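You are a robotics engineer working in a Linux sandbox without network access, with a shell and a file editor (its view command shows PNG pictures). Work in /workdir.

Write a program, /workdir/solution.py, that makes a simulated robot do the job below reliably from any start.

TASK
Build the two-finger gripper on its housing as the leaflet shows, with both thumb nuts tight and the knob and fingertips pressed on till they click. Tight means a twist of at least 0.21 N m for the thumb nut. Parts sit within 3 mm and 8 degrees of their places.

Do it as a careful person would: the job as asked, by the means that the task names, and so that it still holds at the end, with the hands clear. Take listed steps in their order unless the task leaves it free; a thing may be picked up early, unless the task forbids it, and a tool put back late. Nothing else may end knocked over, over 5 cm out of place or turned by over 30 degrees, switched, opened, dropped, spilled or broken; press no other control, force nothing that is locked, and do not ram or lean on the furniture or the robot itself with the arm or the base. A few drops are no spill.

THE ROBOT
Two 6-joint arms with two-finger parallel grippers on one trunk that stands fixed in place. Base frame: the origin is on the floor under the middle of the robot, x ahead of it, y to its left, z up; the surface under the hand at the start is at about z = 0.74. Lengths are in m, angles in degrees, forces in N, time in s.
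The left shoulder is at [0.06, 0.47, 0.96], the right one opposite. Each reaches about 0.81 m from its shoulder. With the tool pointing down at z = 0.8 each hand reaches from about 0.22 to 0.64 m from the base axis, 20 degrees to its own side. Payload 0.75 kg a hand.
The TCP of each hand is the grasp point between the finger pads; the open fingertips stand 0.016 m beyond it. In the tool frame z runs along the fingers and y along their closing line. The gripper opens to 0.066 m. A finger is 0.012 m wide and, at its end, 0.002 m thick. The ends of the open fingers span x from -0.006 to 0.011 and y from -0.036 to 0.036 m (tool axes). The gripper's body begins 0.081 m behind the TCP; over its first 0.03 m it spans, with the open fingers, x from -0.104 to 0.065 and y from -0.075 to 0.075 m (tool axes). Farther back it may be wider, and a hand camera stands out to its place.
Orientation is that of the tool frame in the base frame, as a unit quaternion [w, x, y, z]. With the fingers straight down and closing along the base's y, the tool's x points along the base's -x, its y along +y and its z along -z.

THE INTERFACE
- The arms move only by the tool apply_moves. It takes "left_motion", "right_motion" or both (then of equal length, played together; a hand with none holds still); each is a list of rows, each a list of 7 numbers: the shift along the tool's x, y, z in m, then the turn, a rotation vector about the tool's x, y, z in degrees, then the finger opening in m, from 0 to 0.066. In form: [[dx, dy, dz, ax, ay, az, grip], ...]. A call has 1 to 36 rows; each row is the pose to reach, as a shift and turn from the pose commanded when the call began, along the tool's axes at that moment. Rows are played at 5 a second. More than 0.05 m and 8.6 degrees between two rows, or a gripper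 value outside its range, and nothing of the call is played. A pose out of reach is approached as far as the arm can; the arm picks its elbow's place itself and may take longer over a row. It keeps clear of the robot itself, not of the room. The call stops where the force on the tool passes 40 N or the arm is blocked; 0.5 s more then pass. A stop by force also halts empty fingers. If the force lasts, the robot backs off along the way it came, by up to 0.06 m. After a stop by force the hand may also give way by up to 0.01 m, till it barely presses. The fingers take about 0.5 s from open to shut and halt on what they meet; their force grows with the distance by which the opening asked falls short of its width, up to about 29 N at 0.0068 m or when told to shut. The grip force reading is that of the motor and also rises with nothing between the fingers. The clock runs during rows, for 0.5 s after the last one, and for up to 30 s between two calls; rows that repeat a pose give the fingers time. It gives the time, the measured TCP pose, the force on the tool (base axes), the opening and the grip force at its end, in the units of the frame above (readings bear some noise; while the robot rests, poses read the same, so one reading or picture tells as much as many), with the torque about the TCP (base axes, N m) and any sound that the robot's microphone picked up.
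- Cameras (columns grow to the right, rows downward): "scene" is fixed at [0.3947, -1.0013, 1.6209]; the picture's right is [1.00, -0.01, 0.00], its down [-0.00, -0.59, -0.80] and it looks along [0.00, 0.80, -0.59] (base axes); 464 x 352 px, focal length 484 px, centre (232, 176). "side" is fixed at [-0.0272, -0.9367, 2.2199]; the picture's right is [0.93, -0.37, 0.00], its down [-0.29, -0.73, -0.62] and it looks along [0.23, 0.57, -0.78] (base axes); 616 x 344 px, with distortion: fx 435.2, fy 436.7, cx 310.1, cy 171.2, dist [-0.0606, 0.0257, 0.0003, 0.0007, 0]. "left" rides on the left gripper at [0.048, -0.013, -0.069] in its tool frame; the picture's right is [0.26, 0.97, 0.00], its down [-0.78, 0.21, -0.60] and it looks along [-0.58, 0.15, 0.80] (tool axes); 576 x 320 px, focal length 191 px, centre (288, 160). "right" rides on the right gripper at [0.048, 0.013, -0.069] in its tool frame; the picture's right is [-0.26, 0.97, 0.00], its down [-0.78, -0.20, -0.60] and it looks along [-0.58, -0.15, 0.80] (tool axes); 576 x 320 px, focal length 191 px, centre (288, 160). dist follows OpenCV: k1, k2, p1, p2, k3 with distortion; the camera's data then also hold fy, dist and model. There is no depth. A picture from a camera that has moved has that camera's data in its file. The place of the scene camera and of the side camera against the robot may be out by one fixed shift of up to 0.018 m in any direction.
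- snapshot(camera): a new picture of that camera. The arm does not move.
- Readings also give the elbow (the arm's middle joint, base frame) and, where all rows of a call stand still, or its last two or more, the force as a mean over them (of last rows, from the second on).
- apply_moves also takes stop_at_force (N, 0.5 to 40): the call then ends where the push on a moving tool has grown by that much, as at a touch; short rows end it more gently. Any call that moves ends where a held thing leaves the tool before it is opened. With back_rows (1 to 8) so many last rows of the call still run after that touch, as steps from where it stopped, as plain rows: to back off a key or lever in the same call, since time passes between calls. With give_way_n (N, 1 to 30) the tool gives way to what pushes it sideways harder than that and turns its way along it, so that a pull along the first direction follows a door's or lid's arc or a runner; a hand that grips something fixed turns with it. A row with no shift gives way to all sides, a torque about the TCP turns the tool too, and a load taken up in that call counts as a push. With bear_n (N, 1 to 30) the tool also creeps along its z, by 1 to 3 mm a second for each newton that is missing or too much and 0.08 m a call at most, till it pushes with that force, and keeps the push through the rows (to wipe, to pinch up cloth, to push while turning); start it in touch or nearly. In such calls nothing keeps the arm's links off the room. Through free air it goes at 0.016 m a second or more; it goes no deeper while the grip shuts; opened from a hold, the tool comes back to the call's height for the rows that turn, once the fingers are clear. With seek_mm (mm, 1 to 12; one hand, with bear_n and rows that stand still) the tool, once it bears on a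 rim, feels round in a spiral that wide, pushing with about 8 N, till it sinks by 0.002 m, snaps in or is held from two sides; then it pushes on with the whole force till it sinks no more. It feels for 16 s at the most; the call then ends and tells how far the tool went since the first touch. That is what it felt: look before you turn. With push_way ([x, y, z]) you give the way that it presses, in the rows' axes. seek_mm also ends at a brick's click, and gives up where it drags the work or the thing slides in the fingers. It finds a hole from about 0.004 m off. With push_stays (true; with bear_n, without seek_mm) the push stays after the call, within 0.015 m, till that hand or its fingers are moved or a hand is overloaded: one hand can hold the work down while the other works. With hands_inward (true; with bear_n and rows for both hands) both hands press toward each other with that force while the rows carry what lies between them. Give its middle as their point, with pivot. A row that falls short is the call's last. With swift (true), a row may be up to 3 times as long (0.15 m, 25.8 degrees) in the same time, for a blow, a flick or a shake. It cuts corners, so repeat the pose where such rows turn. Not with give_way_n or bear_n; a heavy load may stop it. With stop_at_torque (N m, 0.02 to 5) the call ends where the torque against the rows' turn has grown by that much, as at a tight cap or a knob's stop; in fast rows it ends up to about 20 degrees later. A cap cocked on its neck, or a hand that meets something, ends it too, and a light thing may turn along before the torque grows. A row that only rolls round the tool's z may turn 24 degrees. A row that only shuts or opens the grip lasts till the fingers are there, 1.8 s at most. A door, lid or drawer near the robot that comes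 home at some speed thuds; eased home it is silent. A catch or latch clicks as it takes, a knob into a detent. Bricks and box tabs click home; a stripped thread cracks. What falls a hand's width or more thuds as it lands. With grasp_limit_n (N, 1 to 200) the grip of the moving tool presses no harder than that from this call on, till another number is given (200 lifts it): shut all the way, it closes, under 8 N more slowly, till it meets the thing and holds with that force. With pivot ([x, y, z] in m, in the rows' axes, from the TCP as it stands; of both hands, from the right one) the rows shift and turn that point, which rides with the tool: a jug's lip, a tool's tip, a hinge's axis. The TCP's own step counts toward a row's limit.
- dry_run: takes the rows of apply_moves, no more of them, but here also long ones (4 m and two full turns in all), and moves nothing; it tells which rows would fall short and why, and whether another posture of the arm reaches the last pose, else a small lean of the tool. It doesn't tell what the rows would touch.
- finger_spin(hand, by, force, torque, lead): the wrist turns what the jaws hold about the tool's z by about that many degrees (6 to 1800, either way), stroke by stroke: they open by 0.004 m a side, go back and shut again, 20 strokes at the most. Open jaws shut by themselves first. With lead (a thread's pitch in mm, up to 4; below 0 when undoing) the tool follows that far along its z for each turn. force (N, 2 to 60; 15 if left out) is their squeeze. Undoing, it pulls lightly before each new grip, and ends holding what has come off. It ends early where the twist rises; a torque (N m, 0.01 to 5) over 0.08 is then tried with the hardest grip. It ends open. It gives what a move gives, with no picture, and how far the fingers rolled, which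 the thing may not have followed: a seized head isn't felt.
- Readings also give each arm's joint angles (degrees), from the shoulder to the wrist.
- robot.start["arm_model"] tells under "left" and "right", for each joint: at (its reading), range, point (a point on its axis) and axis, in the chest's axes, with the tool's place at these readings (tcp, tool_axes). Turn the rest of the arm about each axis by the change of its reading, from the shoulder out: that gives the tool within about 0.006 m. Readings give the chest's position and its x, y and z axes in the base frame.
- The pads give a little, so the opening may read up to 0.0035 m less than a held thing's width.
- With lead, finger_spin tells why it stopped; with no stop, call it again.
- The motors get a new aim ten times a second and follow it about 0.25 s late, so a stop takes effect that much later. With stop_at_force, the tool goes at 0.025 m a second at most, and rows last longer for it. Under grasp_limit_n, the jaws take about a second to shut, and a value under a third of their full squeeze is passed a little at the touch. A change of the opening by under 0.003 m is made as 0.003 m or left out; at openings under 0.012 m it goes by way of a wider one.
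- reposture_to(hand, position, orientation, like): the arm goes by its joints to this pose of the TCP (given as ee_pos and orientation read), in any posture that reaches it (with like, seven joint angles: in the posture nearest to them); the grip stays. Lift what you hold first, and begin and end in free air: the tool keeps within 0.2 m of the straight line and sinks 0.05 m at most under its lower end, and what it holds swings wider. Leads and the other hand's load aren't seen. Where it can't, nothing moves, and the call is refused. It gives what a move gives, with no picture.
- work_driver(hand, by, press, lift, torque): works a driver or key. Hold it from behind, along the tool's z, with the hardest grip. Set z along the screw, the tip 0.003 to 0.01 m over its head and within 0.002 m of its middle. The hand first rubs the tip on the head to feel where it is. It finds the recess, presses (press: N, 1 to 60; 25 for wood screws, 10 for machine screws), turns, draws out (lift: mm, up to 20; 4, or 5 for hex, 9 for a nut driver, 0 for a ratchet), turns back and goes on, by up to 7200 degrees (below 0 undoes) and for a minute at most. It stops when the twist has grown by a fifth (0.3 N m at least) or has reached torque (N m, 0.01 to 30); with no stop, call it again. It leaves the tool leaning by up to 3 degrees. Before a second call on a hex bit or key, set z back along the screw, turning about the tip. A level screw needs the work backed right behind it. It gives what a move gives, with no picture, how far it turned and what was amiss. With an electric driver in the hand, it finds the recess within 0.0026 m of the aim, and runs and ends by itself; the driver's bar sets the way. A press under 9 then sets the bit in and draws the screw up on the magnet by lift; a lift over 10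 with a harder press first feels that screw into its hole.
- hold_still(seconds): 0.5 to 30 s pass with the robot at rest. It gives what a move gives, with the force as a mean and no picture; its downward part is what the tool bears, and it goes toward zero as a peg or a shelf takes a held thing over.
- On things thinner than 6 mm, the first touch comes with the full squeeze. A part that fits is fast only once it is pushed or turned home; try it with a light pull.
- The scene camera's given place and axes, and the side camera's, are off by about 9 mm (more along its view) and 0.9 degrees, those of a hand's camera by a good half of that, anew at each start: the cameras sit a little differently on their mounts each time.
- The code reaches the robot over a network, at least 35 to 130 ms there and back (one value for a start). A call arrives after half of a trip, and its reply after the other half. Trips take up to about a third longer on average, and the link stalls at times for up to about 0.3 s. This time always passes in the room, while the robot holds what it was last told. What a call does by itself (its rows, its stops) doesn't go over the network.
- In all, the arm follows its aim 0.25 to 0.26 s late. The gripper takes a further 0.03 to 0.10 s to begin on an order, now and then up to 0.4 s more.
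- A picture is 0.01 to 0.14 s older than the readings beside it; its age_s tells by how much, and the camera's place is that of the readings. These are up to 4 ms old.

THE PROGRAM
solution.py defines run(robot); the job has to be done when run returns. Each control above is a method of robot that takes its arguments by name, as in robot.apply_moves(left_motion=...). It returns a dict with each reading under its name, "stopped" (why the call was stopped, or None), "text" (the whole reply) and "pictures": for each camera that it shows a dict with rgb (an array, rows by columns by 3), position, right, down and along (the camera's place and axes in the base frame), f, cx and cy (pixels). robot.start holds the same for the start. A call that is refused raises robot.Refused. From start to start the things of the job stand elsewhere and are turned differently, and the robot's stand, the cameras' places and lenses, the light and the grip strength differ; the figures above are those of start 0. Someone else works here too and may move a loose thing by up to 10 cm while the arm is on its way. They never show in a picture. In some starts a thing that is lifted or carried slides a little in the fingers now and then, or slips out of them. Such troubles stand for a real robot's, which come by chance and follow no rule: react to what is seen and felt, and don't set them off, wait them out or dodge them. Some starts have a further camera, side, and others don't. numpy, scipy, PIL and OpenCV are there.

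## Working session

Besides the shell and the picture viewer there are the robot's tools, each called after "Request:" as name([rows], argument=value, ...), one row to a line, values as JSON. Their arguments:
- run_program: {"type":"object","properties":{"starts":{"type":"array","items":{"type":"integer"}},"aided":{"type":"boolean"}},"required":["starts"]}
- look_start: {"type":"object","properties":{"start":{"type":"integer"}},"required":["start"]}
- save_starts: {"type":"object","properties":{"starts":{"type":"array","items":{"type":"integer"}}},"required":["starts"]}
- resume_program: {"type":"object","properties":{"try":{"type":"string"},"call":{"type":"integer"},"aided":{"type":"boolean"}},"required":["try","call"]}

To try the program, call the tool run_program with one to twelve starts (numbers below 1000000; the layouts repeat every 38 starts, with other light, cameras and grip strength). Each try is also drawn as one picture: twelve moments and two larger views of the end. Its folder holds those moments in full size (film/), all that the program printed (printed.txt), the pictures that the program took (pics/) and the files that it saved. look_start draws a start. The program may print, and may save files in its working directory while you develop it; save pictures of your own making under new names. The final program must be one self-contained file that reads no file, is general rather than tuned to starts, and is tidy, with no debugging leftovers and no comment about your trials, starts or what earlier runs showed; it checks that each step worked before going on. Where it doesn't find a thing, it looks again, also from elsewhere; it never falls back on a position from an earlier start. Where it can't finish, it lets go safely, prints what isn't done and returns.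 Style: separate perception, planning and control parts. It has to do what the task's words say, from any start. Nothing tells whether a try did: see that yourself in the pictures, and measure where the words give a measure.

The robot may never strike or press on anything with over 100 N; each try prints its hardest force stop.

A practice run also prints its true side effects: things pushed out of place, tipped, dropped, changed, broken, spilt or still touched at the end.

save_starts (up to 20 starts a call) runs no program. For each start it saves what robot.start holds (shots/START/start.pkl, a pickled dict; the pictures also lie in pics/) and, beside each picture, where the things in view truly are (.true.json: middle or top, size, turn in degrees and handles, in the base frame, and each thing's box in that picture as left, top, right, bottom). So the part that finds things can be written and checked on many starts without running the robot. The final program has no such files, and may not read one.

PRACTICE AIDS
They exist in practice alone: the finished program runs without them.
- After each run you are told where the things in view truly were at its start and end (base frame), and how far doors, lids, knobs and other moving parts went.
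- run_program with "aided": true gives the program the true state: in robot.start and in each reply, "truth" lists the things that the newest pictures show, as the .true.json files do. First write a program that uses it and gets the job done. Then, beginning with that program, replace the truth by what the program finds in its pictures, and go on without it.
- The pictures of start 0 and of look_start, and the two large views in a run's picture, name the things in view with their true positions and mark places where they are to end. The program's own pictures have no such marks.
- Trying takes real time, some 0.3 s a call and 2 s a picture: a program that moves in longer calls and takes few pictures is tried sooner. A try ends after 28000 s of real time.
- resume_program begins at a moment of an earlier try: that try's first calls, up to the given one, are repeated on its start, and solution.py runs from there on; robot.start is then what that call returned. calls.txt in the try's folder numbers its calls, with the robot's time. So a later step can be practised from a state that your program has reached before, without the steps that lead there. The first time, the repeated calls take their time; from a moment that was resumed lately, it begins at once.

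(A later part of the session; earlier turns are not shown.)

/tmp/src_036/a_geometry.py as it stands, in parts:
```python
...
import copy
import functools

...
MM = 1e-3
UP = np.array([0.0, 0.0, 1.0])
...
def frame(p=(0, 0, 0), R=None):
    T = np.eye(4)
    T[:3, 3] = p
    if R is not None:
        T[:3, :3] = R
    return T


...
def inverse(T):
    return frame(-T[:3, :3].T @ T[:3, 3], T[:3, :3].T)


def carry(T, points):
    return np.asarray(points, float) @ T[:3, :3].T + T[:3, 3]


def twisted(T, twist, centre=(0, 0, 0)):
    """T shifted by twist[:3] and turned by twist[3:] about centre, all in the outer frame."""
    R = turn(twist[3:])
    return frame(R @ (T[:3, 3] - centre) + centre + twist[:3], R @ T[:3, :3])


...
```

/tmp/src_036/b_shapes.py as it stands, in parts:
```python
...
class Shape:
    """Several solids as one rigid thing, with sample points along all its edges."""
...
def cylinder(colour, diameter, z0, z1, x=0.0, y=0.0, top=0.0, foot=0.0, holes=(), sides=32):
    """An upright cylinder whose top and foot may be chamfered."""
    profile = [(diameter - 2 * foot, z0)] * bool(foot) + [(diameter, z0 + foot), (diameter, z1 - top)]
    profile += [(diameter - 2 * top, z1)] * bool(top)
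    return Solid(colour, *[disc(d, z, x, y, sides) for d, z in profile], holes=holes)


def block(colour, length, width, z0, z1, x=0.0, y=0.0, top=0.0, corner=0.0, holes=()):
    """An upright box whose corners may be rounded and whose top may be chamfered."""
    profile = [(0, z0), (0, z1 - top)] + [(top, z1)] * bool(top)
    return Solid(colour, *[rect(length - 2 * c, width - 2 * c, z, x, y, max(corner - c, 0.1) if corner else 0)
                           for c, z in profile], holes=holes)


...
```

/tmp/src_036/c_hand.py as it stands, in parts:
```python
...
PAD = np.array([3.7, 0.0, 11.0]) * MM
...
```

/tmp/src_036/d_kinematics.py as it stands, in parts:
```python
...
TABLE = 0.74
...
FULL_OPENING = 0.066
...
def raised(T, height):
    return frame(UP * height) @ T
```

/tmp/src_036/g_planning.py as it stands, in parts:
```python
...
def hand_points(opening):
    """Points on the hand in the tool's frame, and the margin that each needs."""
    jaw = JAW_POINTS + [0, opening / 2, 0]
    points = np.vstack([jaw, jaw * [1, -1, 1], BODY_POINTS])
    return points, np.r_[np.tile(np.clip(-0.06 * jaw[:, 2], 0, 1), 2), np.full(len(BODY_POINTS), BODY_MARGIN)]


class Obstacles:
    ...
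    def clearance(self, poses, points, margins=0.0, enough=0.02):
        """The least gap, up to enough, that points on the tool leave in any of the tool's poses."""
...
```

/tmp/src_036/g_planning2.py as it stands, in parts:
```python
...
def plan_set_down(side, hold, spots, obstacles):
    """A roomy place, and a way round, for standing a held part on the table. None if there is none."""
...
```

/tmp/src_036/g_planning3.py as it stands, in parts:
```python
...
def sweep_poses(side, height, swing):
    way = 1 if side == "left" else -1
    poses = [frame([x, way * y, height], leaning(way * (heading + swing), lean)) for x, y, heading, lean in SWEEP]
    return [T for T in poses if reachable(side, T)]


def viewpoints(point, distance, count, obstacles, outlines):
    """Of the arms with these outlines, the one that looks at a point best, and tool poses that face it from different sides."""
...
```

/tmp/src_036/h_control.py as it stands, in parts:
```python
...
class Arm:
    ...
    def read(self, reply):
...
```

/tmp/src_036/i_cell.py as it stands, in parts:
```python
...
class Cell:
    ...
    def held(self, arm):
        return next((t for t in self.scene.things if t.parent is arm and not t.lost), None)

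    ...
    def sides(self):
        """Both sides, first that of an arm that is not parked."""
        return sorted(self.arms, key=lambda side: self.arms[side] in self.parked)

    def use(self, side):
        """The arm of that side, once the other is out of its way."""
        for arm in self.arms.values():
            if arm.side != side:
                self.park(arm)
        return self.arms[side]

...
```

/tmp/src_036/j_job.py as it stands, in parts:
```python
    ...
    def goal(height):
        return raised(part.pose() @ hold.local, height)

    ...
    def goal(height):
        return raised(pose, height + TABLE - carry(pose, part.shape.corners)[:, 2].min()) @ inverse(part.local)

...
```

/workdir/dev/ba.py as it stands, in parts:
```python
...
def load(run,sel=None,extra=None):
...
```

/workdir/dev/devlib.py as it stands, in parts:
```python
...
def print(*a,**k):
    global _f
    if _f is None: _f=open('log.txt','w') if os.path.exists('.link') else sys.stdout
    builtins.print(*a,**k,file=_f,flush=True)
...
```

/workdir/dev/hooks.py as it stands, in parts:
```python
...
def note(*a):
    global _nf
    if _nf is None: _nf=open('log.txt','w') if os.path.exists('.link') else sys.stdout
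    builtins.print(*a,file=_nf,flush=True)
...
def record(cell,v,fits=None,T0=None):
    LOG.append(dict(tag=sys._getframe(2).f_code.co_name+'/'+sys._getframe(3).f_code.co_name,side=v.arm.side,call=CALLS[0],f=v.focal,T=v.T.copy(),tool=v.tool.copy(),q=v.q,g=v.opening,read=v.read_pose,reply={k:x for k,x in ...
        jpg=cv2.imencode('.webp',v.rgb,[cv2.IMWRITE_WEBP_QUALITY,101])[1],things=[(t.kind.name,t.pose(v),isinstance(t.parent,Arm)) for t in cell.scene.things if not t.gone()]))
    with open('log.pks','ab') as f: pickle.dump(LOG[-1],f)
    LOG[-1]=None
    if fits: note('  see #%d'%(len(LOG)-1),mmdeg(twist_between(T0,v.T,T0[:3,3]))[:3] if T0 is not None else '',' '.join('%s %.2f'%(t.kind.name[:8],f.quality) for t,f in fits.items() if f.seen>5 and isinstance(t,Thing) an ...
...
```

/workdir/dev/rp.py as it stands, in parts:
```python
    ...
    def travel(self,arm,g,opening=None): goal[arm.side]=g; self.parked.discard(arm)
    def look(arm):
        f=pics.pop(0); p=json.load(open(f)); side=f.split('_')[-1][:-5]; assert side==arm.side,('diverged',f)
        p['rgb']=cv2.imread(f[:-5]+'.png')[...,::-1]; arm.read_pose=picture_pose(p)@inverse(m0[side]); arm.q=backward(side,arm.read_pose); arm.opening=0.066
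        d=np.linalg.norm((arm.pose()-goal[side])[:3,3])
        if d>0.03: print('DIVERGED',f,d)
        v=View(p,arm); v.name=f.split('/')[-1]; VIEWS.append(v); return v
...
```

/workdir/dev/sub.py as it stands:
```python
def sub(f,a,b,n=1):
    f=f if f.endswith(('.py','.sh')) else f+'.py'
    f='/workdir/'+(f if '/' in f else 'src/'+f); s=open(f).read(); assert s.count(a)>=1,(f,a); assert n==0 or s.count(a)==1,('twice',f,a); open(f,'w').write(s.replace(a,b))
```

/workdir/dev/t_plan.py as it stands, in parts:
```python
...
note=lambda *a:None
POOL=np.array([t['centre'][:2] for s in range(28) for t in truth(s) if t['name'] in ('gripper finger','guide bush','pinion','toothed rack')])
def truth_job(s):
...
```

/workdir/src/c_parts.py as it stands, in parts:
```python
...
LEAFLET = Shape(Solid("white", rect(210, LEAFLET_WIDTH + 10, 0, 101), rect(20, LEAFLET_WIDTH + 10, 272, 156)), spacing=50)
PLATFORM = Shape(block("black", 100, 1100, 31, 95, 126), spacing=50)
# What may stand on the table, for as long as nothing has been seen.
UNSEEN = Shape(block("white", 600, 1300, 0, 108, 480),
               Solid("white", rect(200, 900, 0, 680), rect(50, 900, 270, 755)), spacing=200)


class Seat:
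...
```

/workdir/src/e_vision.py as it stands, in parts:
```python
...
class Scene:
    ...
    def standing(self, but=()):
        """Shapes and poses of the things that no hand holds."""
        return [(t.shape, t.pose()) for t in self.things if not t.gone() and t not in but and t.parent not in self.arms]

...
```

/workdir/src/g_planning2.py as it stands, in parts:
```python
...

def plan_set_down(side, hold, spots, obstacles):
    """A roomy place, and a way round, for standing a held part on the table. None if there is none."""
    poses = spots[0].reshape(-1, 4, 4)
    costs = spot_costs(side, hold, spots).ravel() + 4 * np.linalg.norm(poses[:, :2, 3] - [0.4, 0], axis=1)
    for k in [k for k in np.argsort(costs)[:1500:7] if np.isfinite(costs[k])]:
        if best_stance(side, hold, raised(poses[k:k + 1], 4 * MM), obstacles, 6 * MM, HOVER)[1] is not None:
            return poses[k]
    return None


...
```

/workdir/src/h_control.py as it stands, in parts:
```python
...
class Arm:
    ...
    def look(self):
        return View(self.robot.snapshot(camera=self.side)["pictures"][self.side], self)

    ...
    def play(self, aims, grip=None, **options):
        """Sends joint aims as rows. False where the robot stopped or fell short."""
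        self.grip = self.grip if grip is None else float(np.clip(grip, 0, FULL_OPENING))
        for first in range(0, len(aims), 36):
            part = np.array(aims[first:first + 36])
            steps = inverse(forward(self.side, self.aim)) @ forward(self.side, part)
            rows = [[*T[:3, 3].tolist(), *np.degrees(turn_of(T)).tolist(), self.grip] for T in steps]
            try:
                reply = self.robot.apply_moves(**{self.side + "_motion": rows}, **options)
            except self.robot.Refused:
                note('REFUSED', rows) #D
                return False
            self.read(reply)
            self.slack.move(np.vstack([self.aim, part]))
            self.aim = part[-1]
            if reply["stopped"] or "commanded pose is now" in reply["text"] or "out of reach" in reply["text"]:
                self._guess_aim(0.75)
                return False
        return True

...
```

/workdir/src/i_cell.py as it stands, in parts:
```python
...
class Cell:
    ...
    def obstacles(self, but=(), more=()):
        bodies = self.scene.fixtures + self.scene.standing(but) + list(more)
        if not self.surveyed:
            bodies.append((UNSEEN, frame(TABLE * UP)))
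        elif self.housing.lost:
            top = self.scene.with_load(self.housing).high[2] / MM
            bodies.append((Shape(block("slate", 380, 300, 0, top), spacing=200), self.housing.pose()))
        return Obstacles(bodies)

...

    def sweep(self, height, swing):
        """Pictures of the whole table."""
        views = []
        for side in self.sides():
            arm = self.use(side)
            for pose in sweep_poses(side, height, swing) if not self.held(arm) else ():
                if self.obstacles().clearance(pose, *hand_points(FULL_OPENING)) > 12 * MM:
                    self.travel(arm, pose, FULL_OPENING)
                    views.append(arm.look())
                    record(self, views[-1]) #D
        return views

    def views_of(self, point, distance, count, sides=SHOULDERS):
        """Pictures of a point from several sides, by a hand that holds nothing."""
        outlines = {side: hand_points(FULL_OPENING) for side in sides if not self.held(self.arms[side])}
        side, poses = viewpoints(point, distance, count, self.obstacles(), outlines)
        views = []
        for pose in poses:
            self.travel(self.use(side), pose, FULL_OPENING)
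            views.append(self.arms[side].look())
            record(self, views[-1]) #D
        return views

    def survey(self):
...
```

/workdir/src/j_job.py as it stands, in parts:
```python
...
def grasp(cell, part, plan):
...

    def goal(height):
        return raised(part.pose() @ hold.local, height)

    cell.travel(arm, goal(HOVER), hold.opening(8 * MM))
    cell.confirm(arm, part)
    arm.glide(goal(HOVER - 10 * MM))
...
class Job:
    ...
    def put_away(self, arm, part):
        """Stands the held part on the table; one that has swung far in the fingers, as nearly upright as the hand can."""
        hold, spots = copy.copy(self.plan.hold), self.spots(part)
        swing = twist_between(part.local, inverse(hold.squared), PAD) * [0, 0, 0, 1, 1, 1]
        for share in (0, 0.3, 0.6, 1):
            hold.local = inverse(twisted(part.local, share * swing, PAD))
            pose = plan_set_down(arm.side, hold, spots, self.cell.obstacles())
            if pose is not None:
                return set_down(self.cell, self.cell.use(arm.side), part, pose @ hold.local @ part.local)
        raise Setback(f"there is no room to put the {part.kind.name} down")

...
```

```bash
cd /workdir; python3 - <<'E'
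import json,glob,numpy as np,cv2
fs=sorted(glob.glob('/workdir/runs/036_start37/pics/*_right.png'))[1:37:3]
ims=[cv2.resize(cv2.imread(f),None,fx=.66,fy=.66,interpolation=cv2.INTER_AREA) for f in fs]
for f,i in zip(fs,ims): cv2.putText(i,f.split('/')[-1][:3]+' %.0f'%i.mean(),(2,12),0,0.45,(0,0,255),1)
cv2.imwrite('/workdir/v/m.png',np.vstack([np.hstack(ims[i:i+3]) for i in range(0,12,3)]))
R=[]
for n in range(38):
    R.append([cv2.imread('/workdir/shots/%d/pics/000_%s.png'%(n,s)).mean() for s in('left','right')])
print(np.sort(np.ravel(R)).round()[-14:],R[37],R[32])
E
```

```text
[147. 147. 148. 148. 148. 149. 151. 153. 153. 154. 154. 155. 155. 178.] [np.float64(153.22050238715278), np.float64(177.55468569155093)] [np.float64(138.89244068287036), np.float64(123.19771773726852)]
```

View /workdir/v/m.png

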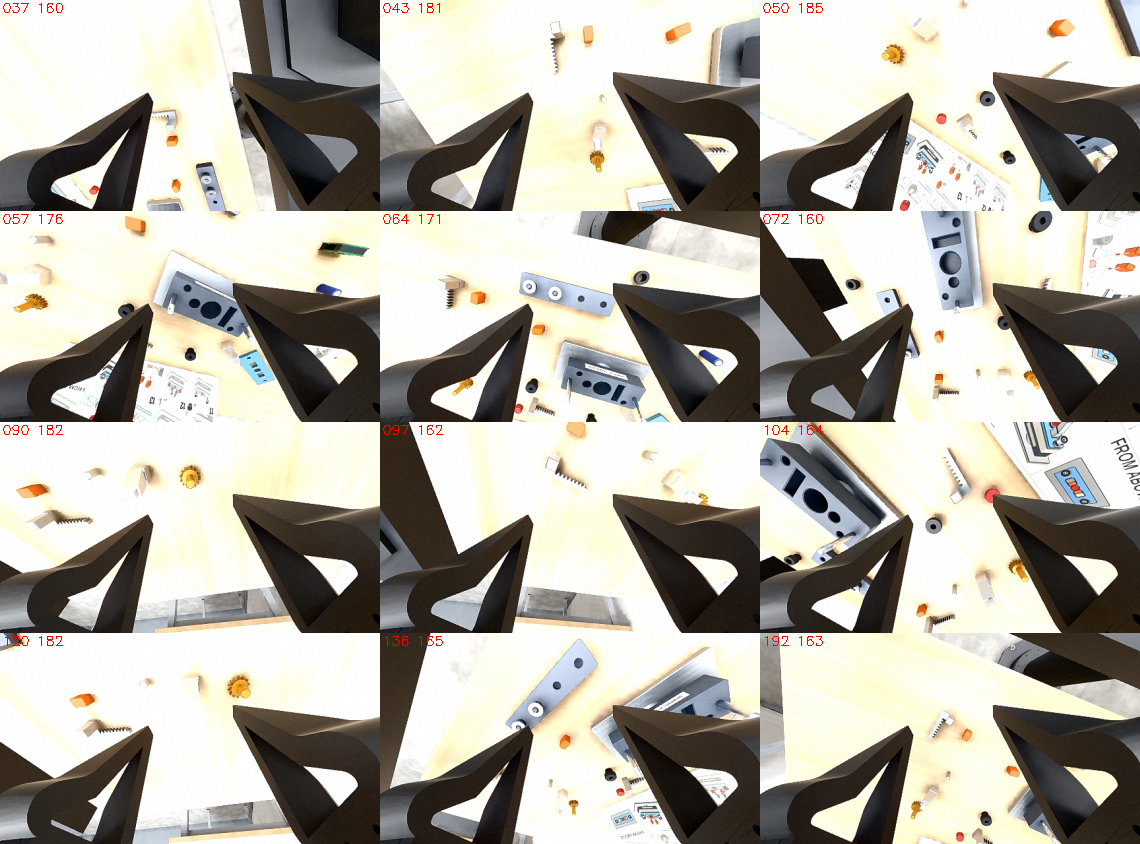

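```bash
cd /workdir; cat runs/036_start29/printed.txt | head -3;  cat runs/036_start32/printed.txt | head -4; cat > dev/lastpics.py <<'E'
import glob,sys,numpy as np,cv2
run,a,b=sys.argv[1],int(sys.argv[2]),int(sys.argv[3]); roi=eval(sys.argv[4]); S=float(sys.argv[5]); cols=int(sys.argv[6])
fs=sorted(glob.glob('/workdir/runs/%s/pics/*.png'%run),key=lambda f:int(f.split('/')[-1].split('_')[0]))[a:b or None]
ims=[cv2.resize(cv2.imread(f)[roi[1]:roi[3],roi[0]:roi[2]],None,fx=S,fy=S,interpolation=cv2.INTER_CUBIC if S>1 else cv2.INTER_AREA) for f in fs]
for f,i in zip(fs,ims): cv2.putText(i,f.split('/')[-1][:-4],(2,12),0,0.45,(0,0,255),1)
ims+=[0*ims[0]]*(-len(ims)%cols)
cv2.imwrite('/workdir/v/m.png',np.vstack([np.hstack(ims[i:i+cols]) for i in range(0,len(ims),cols)]))
E
python3 dev/lastpics.py 036_start29 -12 0 "(200,70,400,230)" 1.6 4; awk '{print $1,$2,$4}' runs/036_start29/calls.txt | tail -n 70 | sed 's/apply_moves/m/;s/snapshot/S/' | tr '\n' ';'; sed -n 1,75p src/c_parts.py
```

```text
Setback with the motor: the motor is not where it was.
Setback with the washer: the washer has shifted too far in the fingers.
Setback with the washer: there is no room to put the washer down.
Setback with the motor: the motor slipped out of the fingers.
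Setback with the rack: the rack slipped out of the fingers.
Setback with the rack: the rack can't be reached.
Setback with the rack: the rack can't be reached.
545 680.6 S;546 681.5 m;547 682.3 m;548 683.1 m;549 684.1 m;550 685.0 m;551 686.1 m;552 687.6 m;553 687.7 S;554 691.2 m;555 691.4 S;556 692.5 m;557 693.5 m;558 693.6 S;559 694.7 m;560 695.5 m;561 696.3 m;562 697.1 m;563 697.9 m;564 698.7 m;565 699.5 m;566 700.3 m;567 701.1 m;568 701.9 m;569 702.7 m;570 703.5 m;571 704.3 m;572 705.1 m;573 706.0 m;574 706.8 m;575 707.5 m;576 708.8 m;577 710.2 m;578 710.3 S;579 713.7 m;580 713.8 S;581 715.1 m;582 716.5 m;583 716.6 S;584 717.6 m;585 718.8 m;586 720.3 m;587 720.4 S;588 723.7 m;589 723.8 S;590 725.2 m;591 726.2 m;592 726.3 S;593 727.4 m;594 728.2 m;595 729.0 m;596 729.8 m;597 730.6 m;598 731.4 m;599 732.2 m;600 733.0 m;601 733.8 m;602 733.9 S;603 736.0 m;604 737.6 m;605 737.7 S;606 740.0 m;607 742.2 m;608 744.2 m;609 746.3 m;610 748.4 m;611 750.5 m;612 752.6 m;613 754.7 m;614 757.0 m;

# ======================================================================================
# The kit (each part's own axes are those of the housing once it is fitted; mm)
# ======================================================================================

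class Grip:
    """Two opposite faces to hold a part by: their distance, the height of their top and how deep the fingertips go.

    A grip with one finger in a hole of the part serves only to move it about the table.
    """

    def __init__(self, width, top, depths, across="y", x=0.0, y=0.0, cost=0.0, in_hole=False):
        self.width, self.top, self.depths, self.x, self.y = width, top, depths, x, y
        self.headings, self.cost, self.in_hole = (0, 180) if across == "y" else (90, -90), cost, in_hole


class Kind:
    """A sort of thing. It looks and fits the same after a turn by period degrees; 0 stands for round."""

    def __init__(self, name, period, solids, grips=(), marked=None):
        self.name, self.period, self.grips = name, period, grips
        self.shape = Shape(*solids, marked=marked)


def tooth(colour, root, tip, height, pose):
    """A tooth along x; root and tip are each a distance and a width."""
    outline = [(root[0], -root[1] / 2), (tip[0], -tip[1] / 2), (tip[0], tip[1] / 2), (root[0], root[1] / 2)]
    return Solid(colour, *[carry(pose, [(x, y, z) for x, y in outline]) for z in (0, height)])


HOUSING = Kind("housing", 360, [
    block("steel", 190, 99.7, 0, 12.6, corner=4.6),
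    block("slate", 150, 56, 24.1, 53.5, corner=4.2, holes=[
        bore(33, 28, 53.5), bore(16.6, 33, 53.5, 29.5), slot(13, 41.3, 33, 53.5, -31),
        bore(10.5, 40, 53.5, 50, -18), bore(10.5, 40, 53.5, -50, 18)]),
    *[cylinder("steel", 7.8, 53.5, 104, x, top=1, sides=16) for x in (63, -63)]])
HOLDER = Kind("washer holder", 360, [
    block("slate", 181.5, 40, 0, 13.4, corner=4, holes=[bore(9.6, 0, 13.4, x) for x in (-22.5, -67.5)]),
    *[cylinder("slate", d, z0, z1, x, sides=16) for x in (22.5, 67.5) for d, z0, z1 in ((17.4, 13.4, 24), (8, 24, 28.5))]])
BOARD = Kind("driver board", 180, [block("green", 11, 39.8, 0, 32.6)],
             [Grip(11, 33, (9,), "x"), Grip(40, 33, (7,), "y", cost=3)])
CAPACITOR = Kind("capacitor", 0, [cylinder("navy", 15.4, 0, 31.5, top=0.7, foot=0.5, sides=24),
                                  cylinder("steel", 12, 31, 31.7, sides=24)],
                 [Grip(16, 32, (9,))], marked=lambda x, y, z: np.hypot(x, y) > 7)
MOTOR = Kind("motor", 0, [cylinder("black", 31.8, 0, 7.3), cylinder("steel", 31.8, 7.3, 38.5),
                          cylinder("steel", 5.7, 38.5, 63, top=0.8, sides=16)], [Grip(32, 38.5, (9,))])
PIN = Kind("dowel pin", 0, [cylinder("steel", 10, 0, 26, top=1.2, sides=24)], [Grip(10, 26, (9,))])
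GUIDE = Kind("rack guide", 180, [
    block("white", 150, 56, 0, 28.9, corner=4, holes=[
        slot(78.7, 46.8, 16.8, 28.9), bore(8.4, 0, 28.9, 63), bore(8.4, 0, 28.9, -63)]),
    *[block("white", 21.5, 3.1, 16.8, 23.9, -28.6 * way, 10 * way) for way in (1, -1)]], [Grip(56, 29, (14,))])
PINION = Kind("pinion", 360 / 14, [
    cylinder("brass", 23.4, 0, 11.6), cylinder("brass", 11.9, 11.6, 40, top=1.2, sides=24),
    *[tooth("brass", (11.4, 2.0), (15.8, 0.7), 11, about_z(90 + k * 360 / 14)) for k in range(14)]], [Grip(12, 40, (15, 11))])
RACK = Kind("rack", 360, [
    block("steel", 70, 6.9, 0, 11.9, 0, 19.65), block("steel", 14.1, 9.2, 0, 11.9, 28, 11.6),
    block("steel", 14.1, 14.1, 0, 40, 28, 0, top=1.5),
    *[tooth("steel", (0, 4.2), (4, 1.6), 11.9, about_z(-90, (2 * np.pi * (k - 4.5), 16.25, 0))) for k in range(8)]],
    [Grip(14, 40, (17, 12), "x", 28), Grip(14, 40, (17, 12), "y", 28)])
COVER = Kind("cover", 180, [block("blue", 150, 56, 0, 8.2, corner=4, holes=[
    bore(17.6, 0, 8.2), *[bore(9, 0, 8.2, x) for x in (63, -63)], *[slot(24.3, 15.7, 0, 8.2, x) for x in (28, -28)]])],
    [Grip(56, 9, (7,)), *[Grip(20, 9, (7,), "y", x, y, 2, True) for x in (28, -28) for y in (18, -18)]])
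BUSH = Kind("guide bush", 0, [cylinder("black", 16.6, 0, 7.8), cylinder("black", 21.8, 7.8, 16.6, holes=[bore(12.6, 7.8, 16.6)])],
            [Grip(22, 17, (7,))])
KNOB = Kind("knob", 0, [cylinder("red", 21.8, 0, 12)], [Grip(22, 13, (9,))])
WASHER = Kind("washer", 0, [cylinder("steel", 22.8, 0, 3.9, holes=[bore(9.4, 0, 3.9)])], [Grip(23, 4, (4.5, 3.0))])
NUT = Kind("thumb nut", 0, [cylinder("black", 18.6, 0, 12.1), cylinder("black", 26.9, 12.1, 23.8, holes=[bore(10, 12.1, 23.8)])],
           [Grip(27, 24, (10,))])
FINGER = Kind("finger", 360, [
    block("steel", 22, 22.6, 0, 21.5), Solid("steel", rect(21.3, 20.1, 21.5), rect(14.1, 20, 52, -10.1)),
    block("steel", 8.2, 14, 52, 65, -10.1, top=1.2)],
    [Grip(20, 52, (14,), "y", -7), Grip(8, 65, (11,), "x", -10, cost=2)])
FINGERTIP = Kind("fingertip", 180, [block("orange", 14, 21, 0, 21, corner=2.4)],
                 [Grip(14, 21.5, (13,), "x"), Grip(21, 21.5, (13,), "y")])
```

View /workdir/v/m.png

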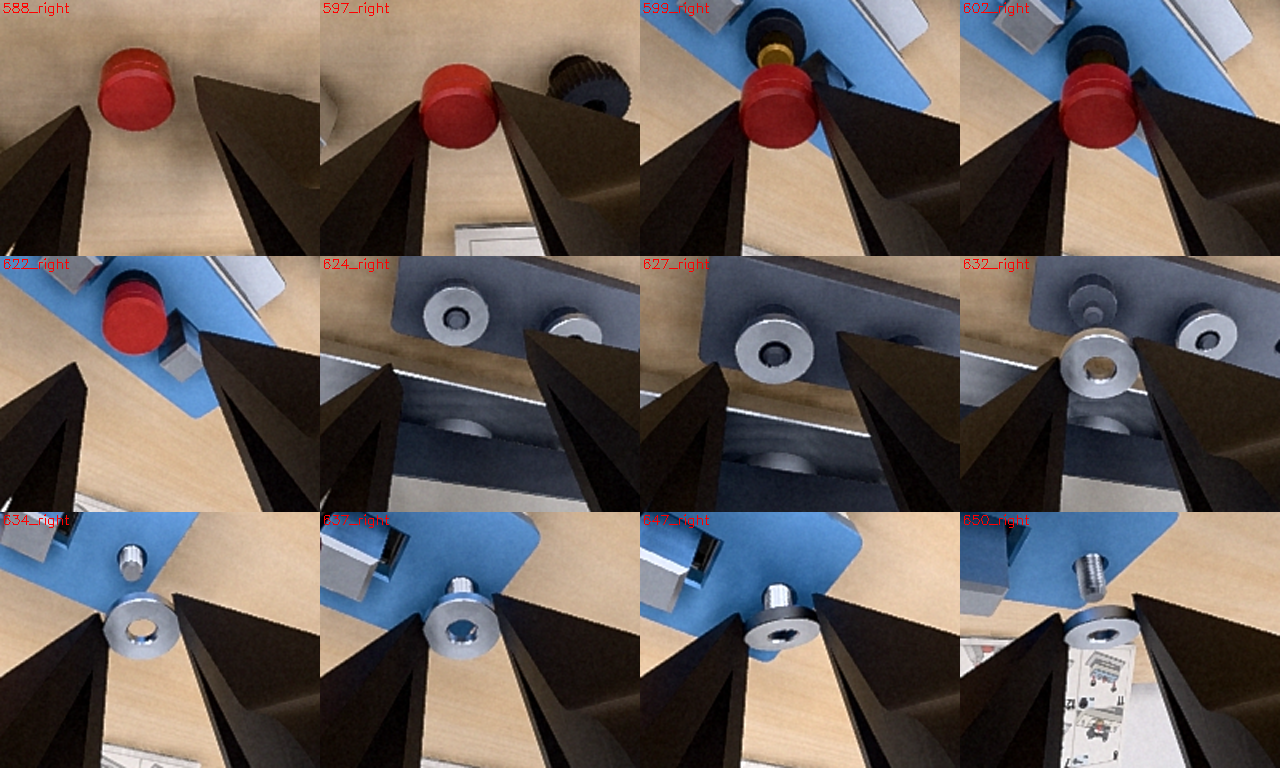

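```bash
cd /workdir; python3 dev/lastpics.py 036_start32 -12 0 "(60,0,516,280)" 0.9 3; awk '{print $1,$2,$4}' runs/036_start32/calls.txt | tail -n 50 | sed 's/apply_moves/m/;s/snapshot/S/' | tr '\n' ';'
```

```text
509 730.0 m;510 730.1 S;511 731.6 m;512 731.8 S;513 733.4 m;514 733.4 S;515 734.8 m;516 734.9 S;517 736.4 m;518 736.5 S;519 738.3 m;520 738.3 S;521 739.9 m;522 739.9 S;523 741.5 m;524 741.6 S;525 742.9 m;526 743.0 S;527 744.8 m;528 744.8 S;529 778.0 m;530 782.4 m;531 782.4 S;532 785.4 m;533 785.5 S;534 788.5 m;535 788.5 S;536 823.3 m;537 823.3 S;538 824.9 m;539 825.0 S;540 826.3 m;541 826.4 S;542 860.0 m;543 863.9 m;544 864.0 S;545 866.8 m;546 866.8 S;547 870.0 m;548 870.1 S;549 901.6 m;550 918.5 m;551 936.1 m;552 953.0 m;553 968.5 m;554 983.4 m;555 999.2 m;556 1015.4 m;557 1031.6 m;558 1035.6 m;
```

View /workdir/v/m.png

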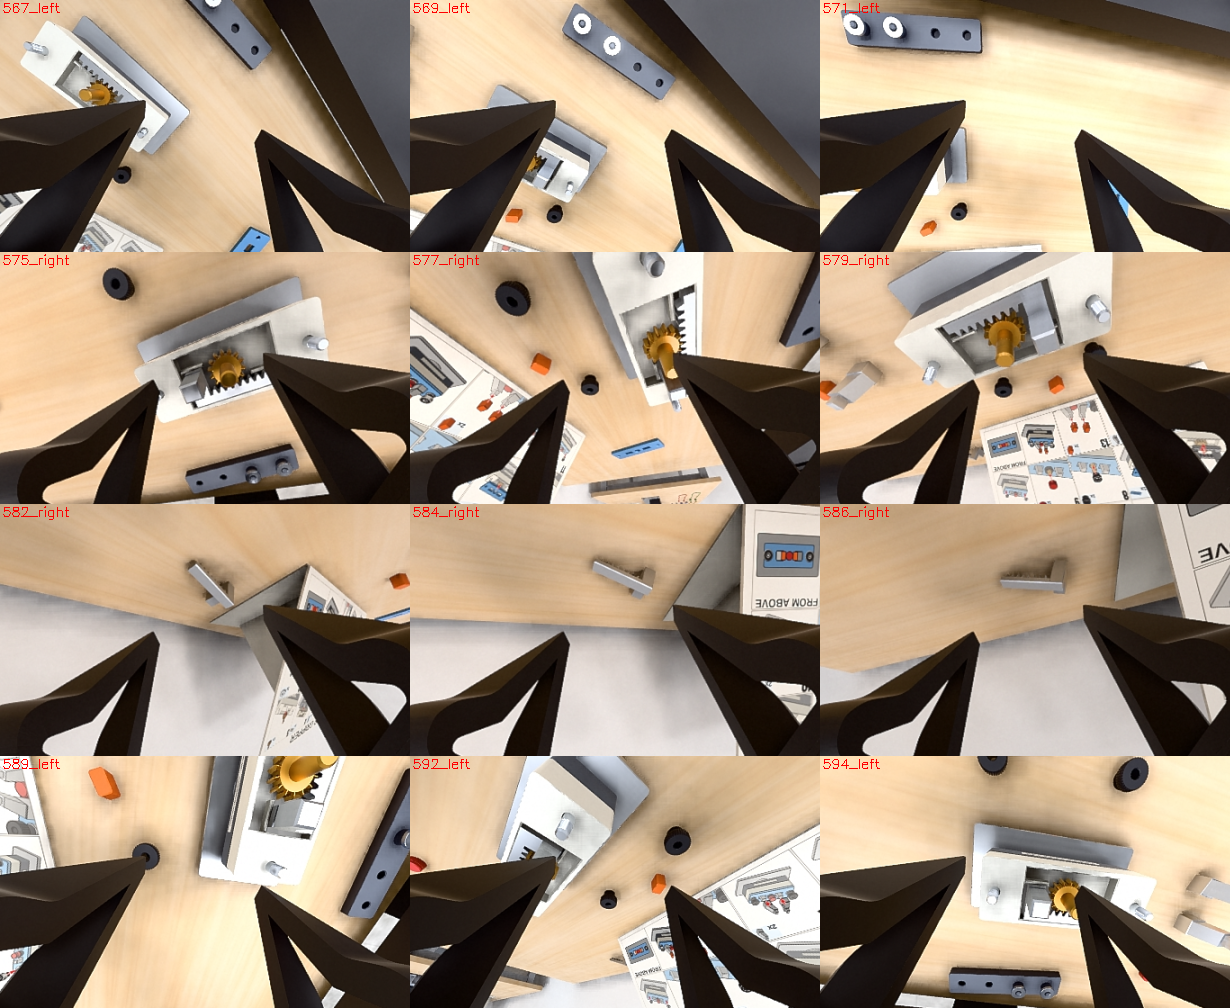

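View /workdir/runs/036_start32/film.png

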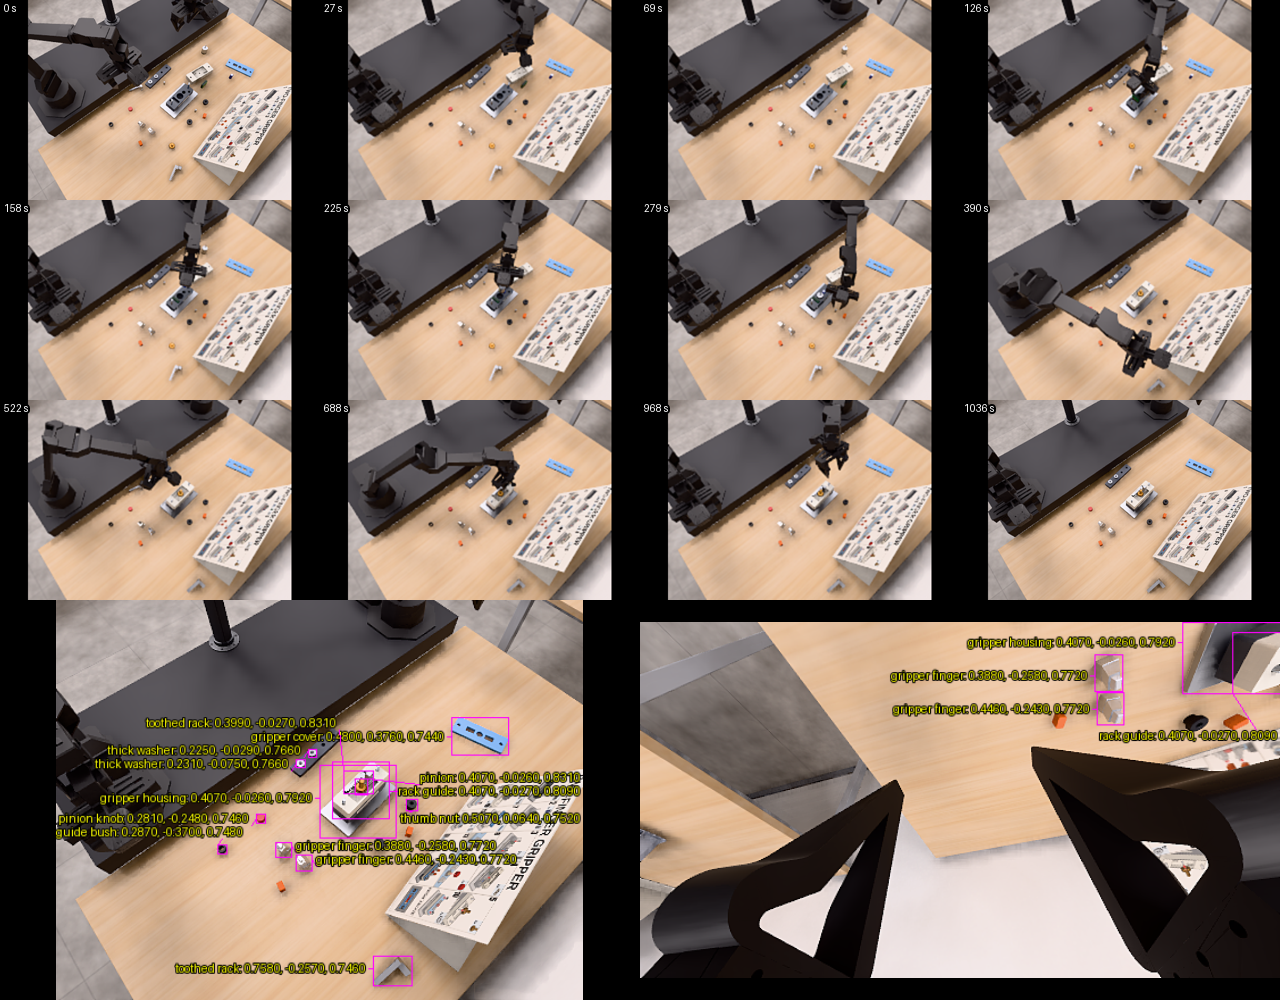

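```bash
cd /workdir; python3 - <<'E'
import glob,json
fs=sorted(glob.glob('/workdir/runs/036_start32/pics/*.json'),key=lambda f:int(f.split('/')[-1].split('_')[0]))
for k,f in enumerate(fs):
    p=json.load(open(f))
    if 'right' in f and p['position'][0]>0.55 and k>60: print(k-len(fs),f.split('/')[-1],p['position'],p['along'])
E
awk '$2>370&&$2<470{print $1,$2,$4}' runs/036_start32/calls.txt | sed 's/apply_moves/m/;s/snapshot/S/' | tr '\n' ';'
```

```text
-94 365_right.json [0.5876, -0.2746, 0.8546] [0.8193, 0.1357, -0.5571]
-93 368_right.json [0.5862, -0.2729, 0.8304] [0.8222, 0.1387, -0.5521]
-92 372_right.json [0.5865, -0.2731, 0.8576] [0.822, 0.1381, -0.5525]
-91 379_right.json [0.6501, -0.3033, 0.9729] [-0.3398, 0.2071, -0.9175]
-90 381_right.json [0.5654, -0.3241, 0.9481] [0.7421, 0.1997, -0.6398]
-88 385_right.json [0.6714, -0.3054, 0.9656] [-0.3581, -0.1991, -0.9122]
-87 388_right.json [0.6569, -0.4029, 0.8645] [0.6389, 0.7316, -0.2377]
-86 390_right.json [0.6269, -0.3217, 0.9059] [0.8635, 0.2728, -0.4241]
-85 392_right.json [0.6136, -0.2494, 0.898] [0.8786, -0.2103, -0.4288]
-84 395_right.json [0.5999, -0.2687, 0.8978] [0.6073, 0.668, -0.43]
-83 397_right.json [0.5571, -0.2128, 0.9043] [0.8647, 0.2709, -0.4231]
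-81 401_right.json [0.6246, -0.289, 0.8646] [0.6426, 0.7287, -0.2368]
-80 404_right.json [0.5961, -0.2082, 0.904] [0.866, 0.2605, -0.4269]
-79 406_right.json [0.5607, -0.1338, 0.8729] [0.9481, -0.2213, -0.2285]
-52 464_right.json [0.6558, -0.4044, 0.8675] [0.641, 0.7297, -0.2379]
-51 466_right.json [0.6261, -0.3249, 0.9062] [0.8673, 0.2713, -0.4172]
-50 468_right.json [0.6136, -0.2531, 0.8986] [0.8774, -0.21, -0.4314]
-49 471_right.json [0.5952, -0.2703, 0.9033] [0.6171, 0.6642, -0.4219]
-48 473_right.json [0.5519, -0.2136, 0.9067] [0.8663, 0.2646, -0.4239]
-46 478_right.json [0.6241, -0.2884, 0.8678] [0.6465, 0.7258, -0.2351]
-45 480_right.json [0.5945, -0.2079, 0.9041] [0.8623, 0.2626, -0.433]
-44 482_right.json [0.557, -0.1352, 0.8692] [0.9484, -0.2194, -0.2288]
-6 582_right.json [0.6495, -0.4057, 0.868] [0.6399, 0.7331, -0.2304]
-5 584_right.json [0.6198, -0.3246, 0.9054] [0.8638, 0.2663, -0.4277]
-4 586_right.json [0.61, -0.2532, 0.8983] [0.874, -0.2129, -0.4369]
323 370.4 m;324 371.2 m;325 372.0 m;326 372.7 m;327 373.5 m;328 374.6 m;329 376.0 m;330 376.0 S;331 381.0 m;332 381.1 S;333 381.9 m;334 383.1 m;335 383.1 S;336 383.9 m;337 385.1 m;338 386.5 m;339 386.5 S;340 388.5 m;341 389.7 m;342 390.6 m;343 391.4 reposture_to;344 394.2 m;345 394.2 S;346 397.0 m;347 397.1 S;348 398.8 m;349 398.9 S;350 401.1 m;351 401.1 S;352 434.3 m;353 434.3 S;354 435.9 m;355 435.9 S;356 437.3 m;357 437.4 S;358 469.1 m;359 469.2 S;
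```

```bash
cd /workdir; python3 dev/lastpics.py 036_start32 -94 -85 "(60,0,516,280)" 0.9 3
```

```text
(no output)
```

View /workdir/v/m.png

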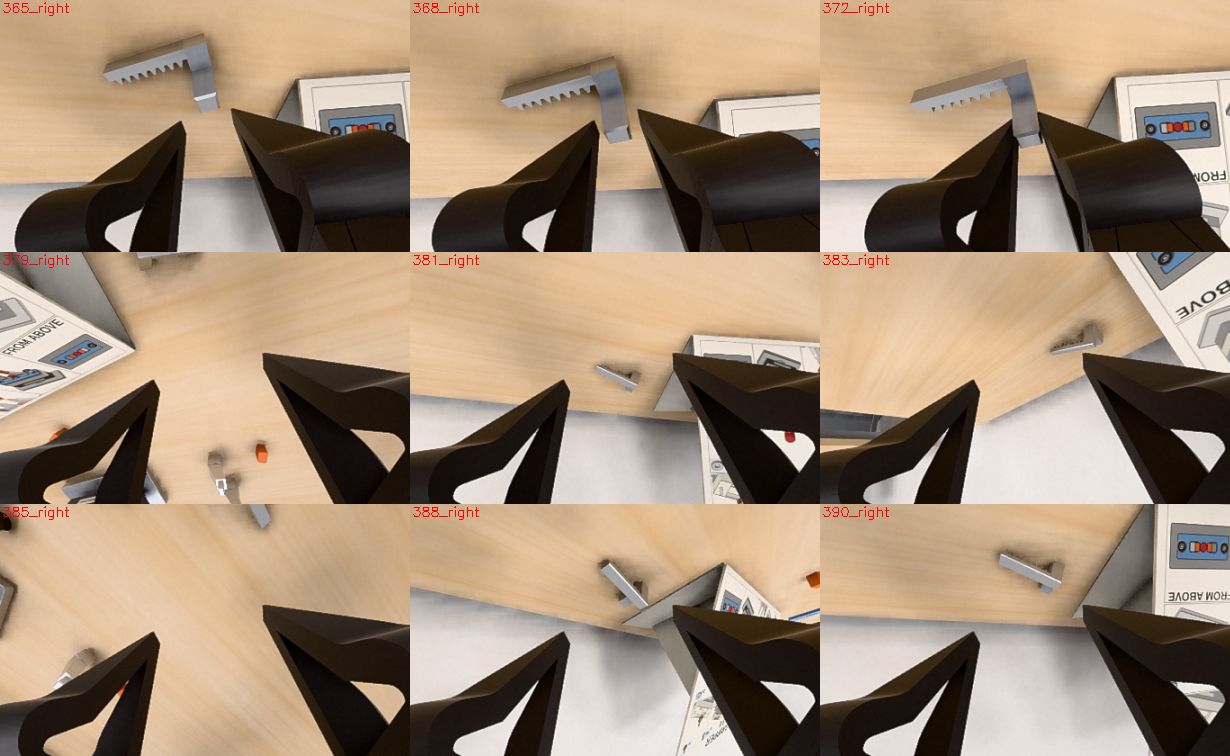

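```bash
cd /workdir; cat > /tmp/ed1.py <<'E'
exec(open('dev/sub.py').read())
sub('c_parts','''PLATFORM = Shape(block("black", 100, 1100, 31, 95, 126), spacing=50)
''','''PLATFORM = Shape(block("black", 100, 1100, 31, 95, 126), spacing=50)
# The room above the platform and round the arms' bases that the robot keeps its hands out of.
ARM_BASES = Shape(block("black", 92, 1100, 95, 103, 122),
                  *[cylinder("black", d, 95, z, 60, y, sides=12) for y in (470, -470) for d, z in ((212, 178), (92, 236))],
                  spacing=200)
''')
sub('i_cell','''        bodies = self.scene.fixtures + self.scene.standing(but) + list(more)
''','''        bodies = [(ARM_BASES, frame(TABLE * UP))] + self.scene.fixtures + self.scene.standing(but) + list(more)
''')
sub('i_cell','''    def sweep(self, height, swing):
        """Pictures of the whole table."""
        views = []
        for side in self.sides():
            arm = self.use(side)
            for pose in sweep_poses(side, height, swing) if not self.held(arm) else ():
                if self.obstacles().clearance(pose, *hand_points(FULL_OPENING)) > 12 * MM:
                    self.travel(arm, pose, FULL_OPENING)
                    views.append(arm.look())
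                    record(self, views[-1]) #D
        return views
''','''    def views_from(self, side, poses):
        """Pictures from those of the tool poses that a hand gets to."""
        views = []
        for pose in poses:
            try:
                self.travel(self.use(side), pose, FULL_OPENING)
            except Setback:
                note('  no view') #D
                continue
            views.append(self.arms[side].look())
            record(self, views[-1]) #D
        return views

    def sweep(self, height, swing):
        """Pictures of the whole table."""
        views, obstacles, outline = [], self.obstacles(), hand_points(FULL_OPENING)
        for side in self.sides():
            if not self.held(self.arms[side]):
                poses = [pose for pose in sweep_poses(side, height, swing) if obstacles.clearance(pose, *outline) > 12 * MM]
                views += self.views_from(side, poses)
        return views
''')
sub('i_cell','''        side, poses = viewpoints(point, distance, count, self.obstacles(), outlines)
        views = []
        for pose in poses:
            self.travel(self.use(side), pose, FULL_OPENING)
            views.append(self.arms[side].look())
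            record(self, views[-1]) #D
        return views
''','''        return self.views_from(*viewpoints(point, distance, count, self.obstacles(), outlines))
''')
sub('g_planning2','''def plan_set_down(side, hold, spots, obstacles):
    """A roomy place, and a way round, for standing a held part on the table. None if there is none."""''','''def plan_set_down(side, hold, spots, obstacles, height=4 * MM):
    """A roomy place, and a way round, at which a held part can be brought within height of the table. None if there is none."""''')
sub('g_planning2','raised(poses[k:k + 1], 4 * MM), obstacles','raised(poses[k:k + 1], height), obstacles')
sub('j_job','''    def goal(height):
        return raised(pose, height + TABLE - carry(pose, part.shape.corners)[:, 2].min()) @ inverse(part.local)
''','''    def goal(height):
        tool = pose @ inverse(part.local)
        lowest = min(carry(pose, part.shape.corners)[:, 2].min(), carry(tool, hand_points(arm.opening)[0])[:, 2].min())
        return raised(tool, height + TABLE - lowest)
''')
sub('j_job','''        for share in (0, 0.3, 0.6, 1):
            hold.local = inverse(twisted(part.local, share * swing, PAD))
            pose = plan_set_down(arm.side, hold, spots, self.cell.obstacles())
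''','''        for height, share in itertools.product((4 * MM, 9 * MM, 20 * MM), (0, 0.3, 0.6, 1)):
            hold.local = inverse(twisted(part.local, share * swing, PAD))
            pose = plan_set_down(arm.side, hold, spots, self.cell.obstacles(), height)
''')
E
python3 /tmp/ed1.py; sed -n 1,25p src/a_geometry.py; sed -i 's/^import functools$/import functools\nimport itertools/' src/a_geometry.py; sed -i "s/sys._getframe(2).f_code.co_name+'\/'+sys._getframe(3).f_code.co_name/sys._getframe(2+(k:=sys._getframe(1).f_code.co_name=='views_from')).f_code.co_name+'\/'+sys._getframe(3+k).f_code.co_name/; s/reply={k:x for k,x in v.arm.reply.items() if k!='pictures'},pic={k:x for k,x in LASTPIC\[0\].items() if k!='rgb'}/reply={j:x for j,x in v.arm.reply.items() if j!='pictures'},pic={j:x for j,x in LASTPIC[0].items() if j!='rgb'}/" dev/hooks.py; dev/mk.sh; sed -i 's/for s in range(28)/for s in range(38)/' dev/t_plan.py; (timeout 1500 python3 dev/t_plan.py 28 29 30 31 32 33 34 35 36 37 > /tmp/plan_a.txt 2>&1 &) ; sleep 1; echo started
```

```text
"""Builds the two-finger gripper on its housing, part by part in the leaflet's order.

Models:      the parts, their seats, the hand and the arm's kinematics.
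Perception:  the hand cameras find the parts by colour and edges; one filter keeps their poses and the arms' errors.
Planning:    holds, routes, places on the table and the strokes for the nuts.
Control:     the arms, and the job, which checks each step and takes it up again after a setback.

Lengths are in m and angles in degrees unless noted; a pose is a 4 x 4 matrix, a twist a shift and a turn in radians.
"""
import copy
import functools

import cv2
import numpy as np
from scipy.spatial.transform import Rotation

MM = 1e-3
UP = np.array([0.0, 0.0, 1.0])


# ======================================================================================
# Geometry
# ======================================================================================

def unit(v):
started
```

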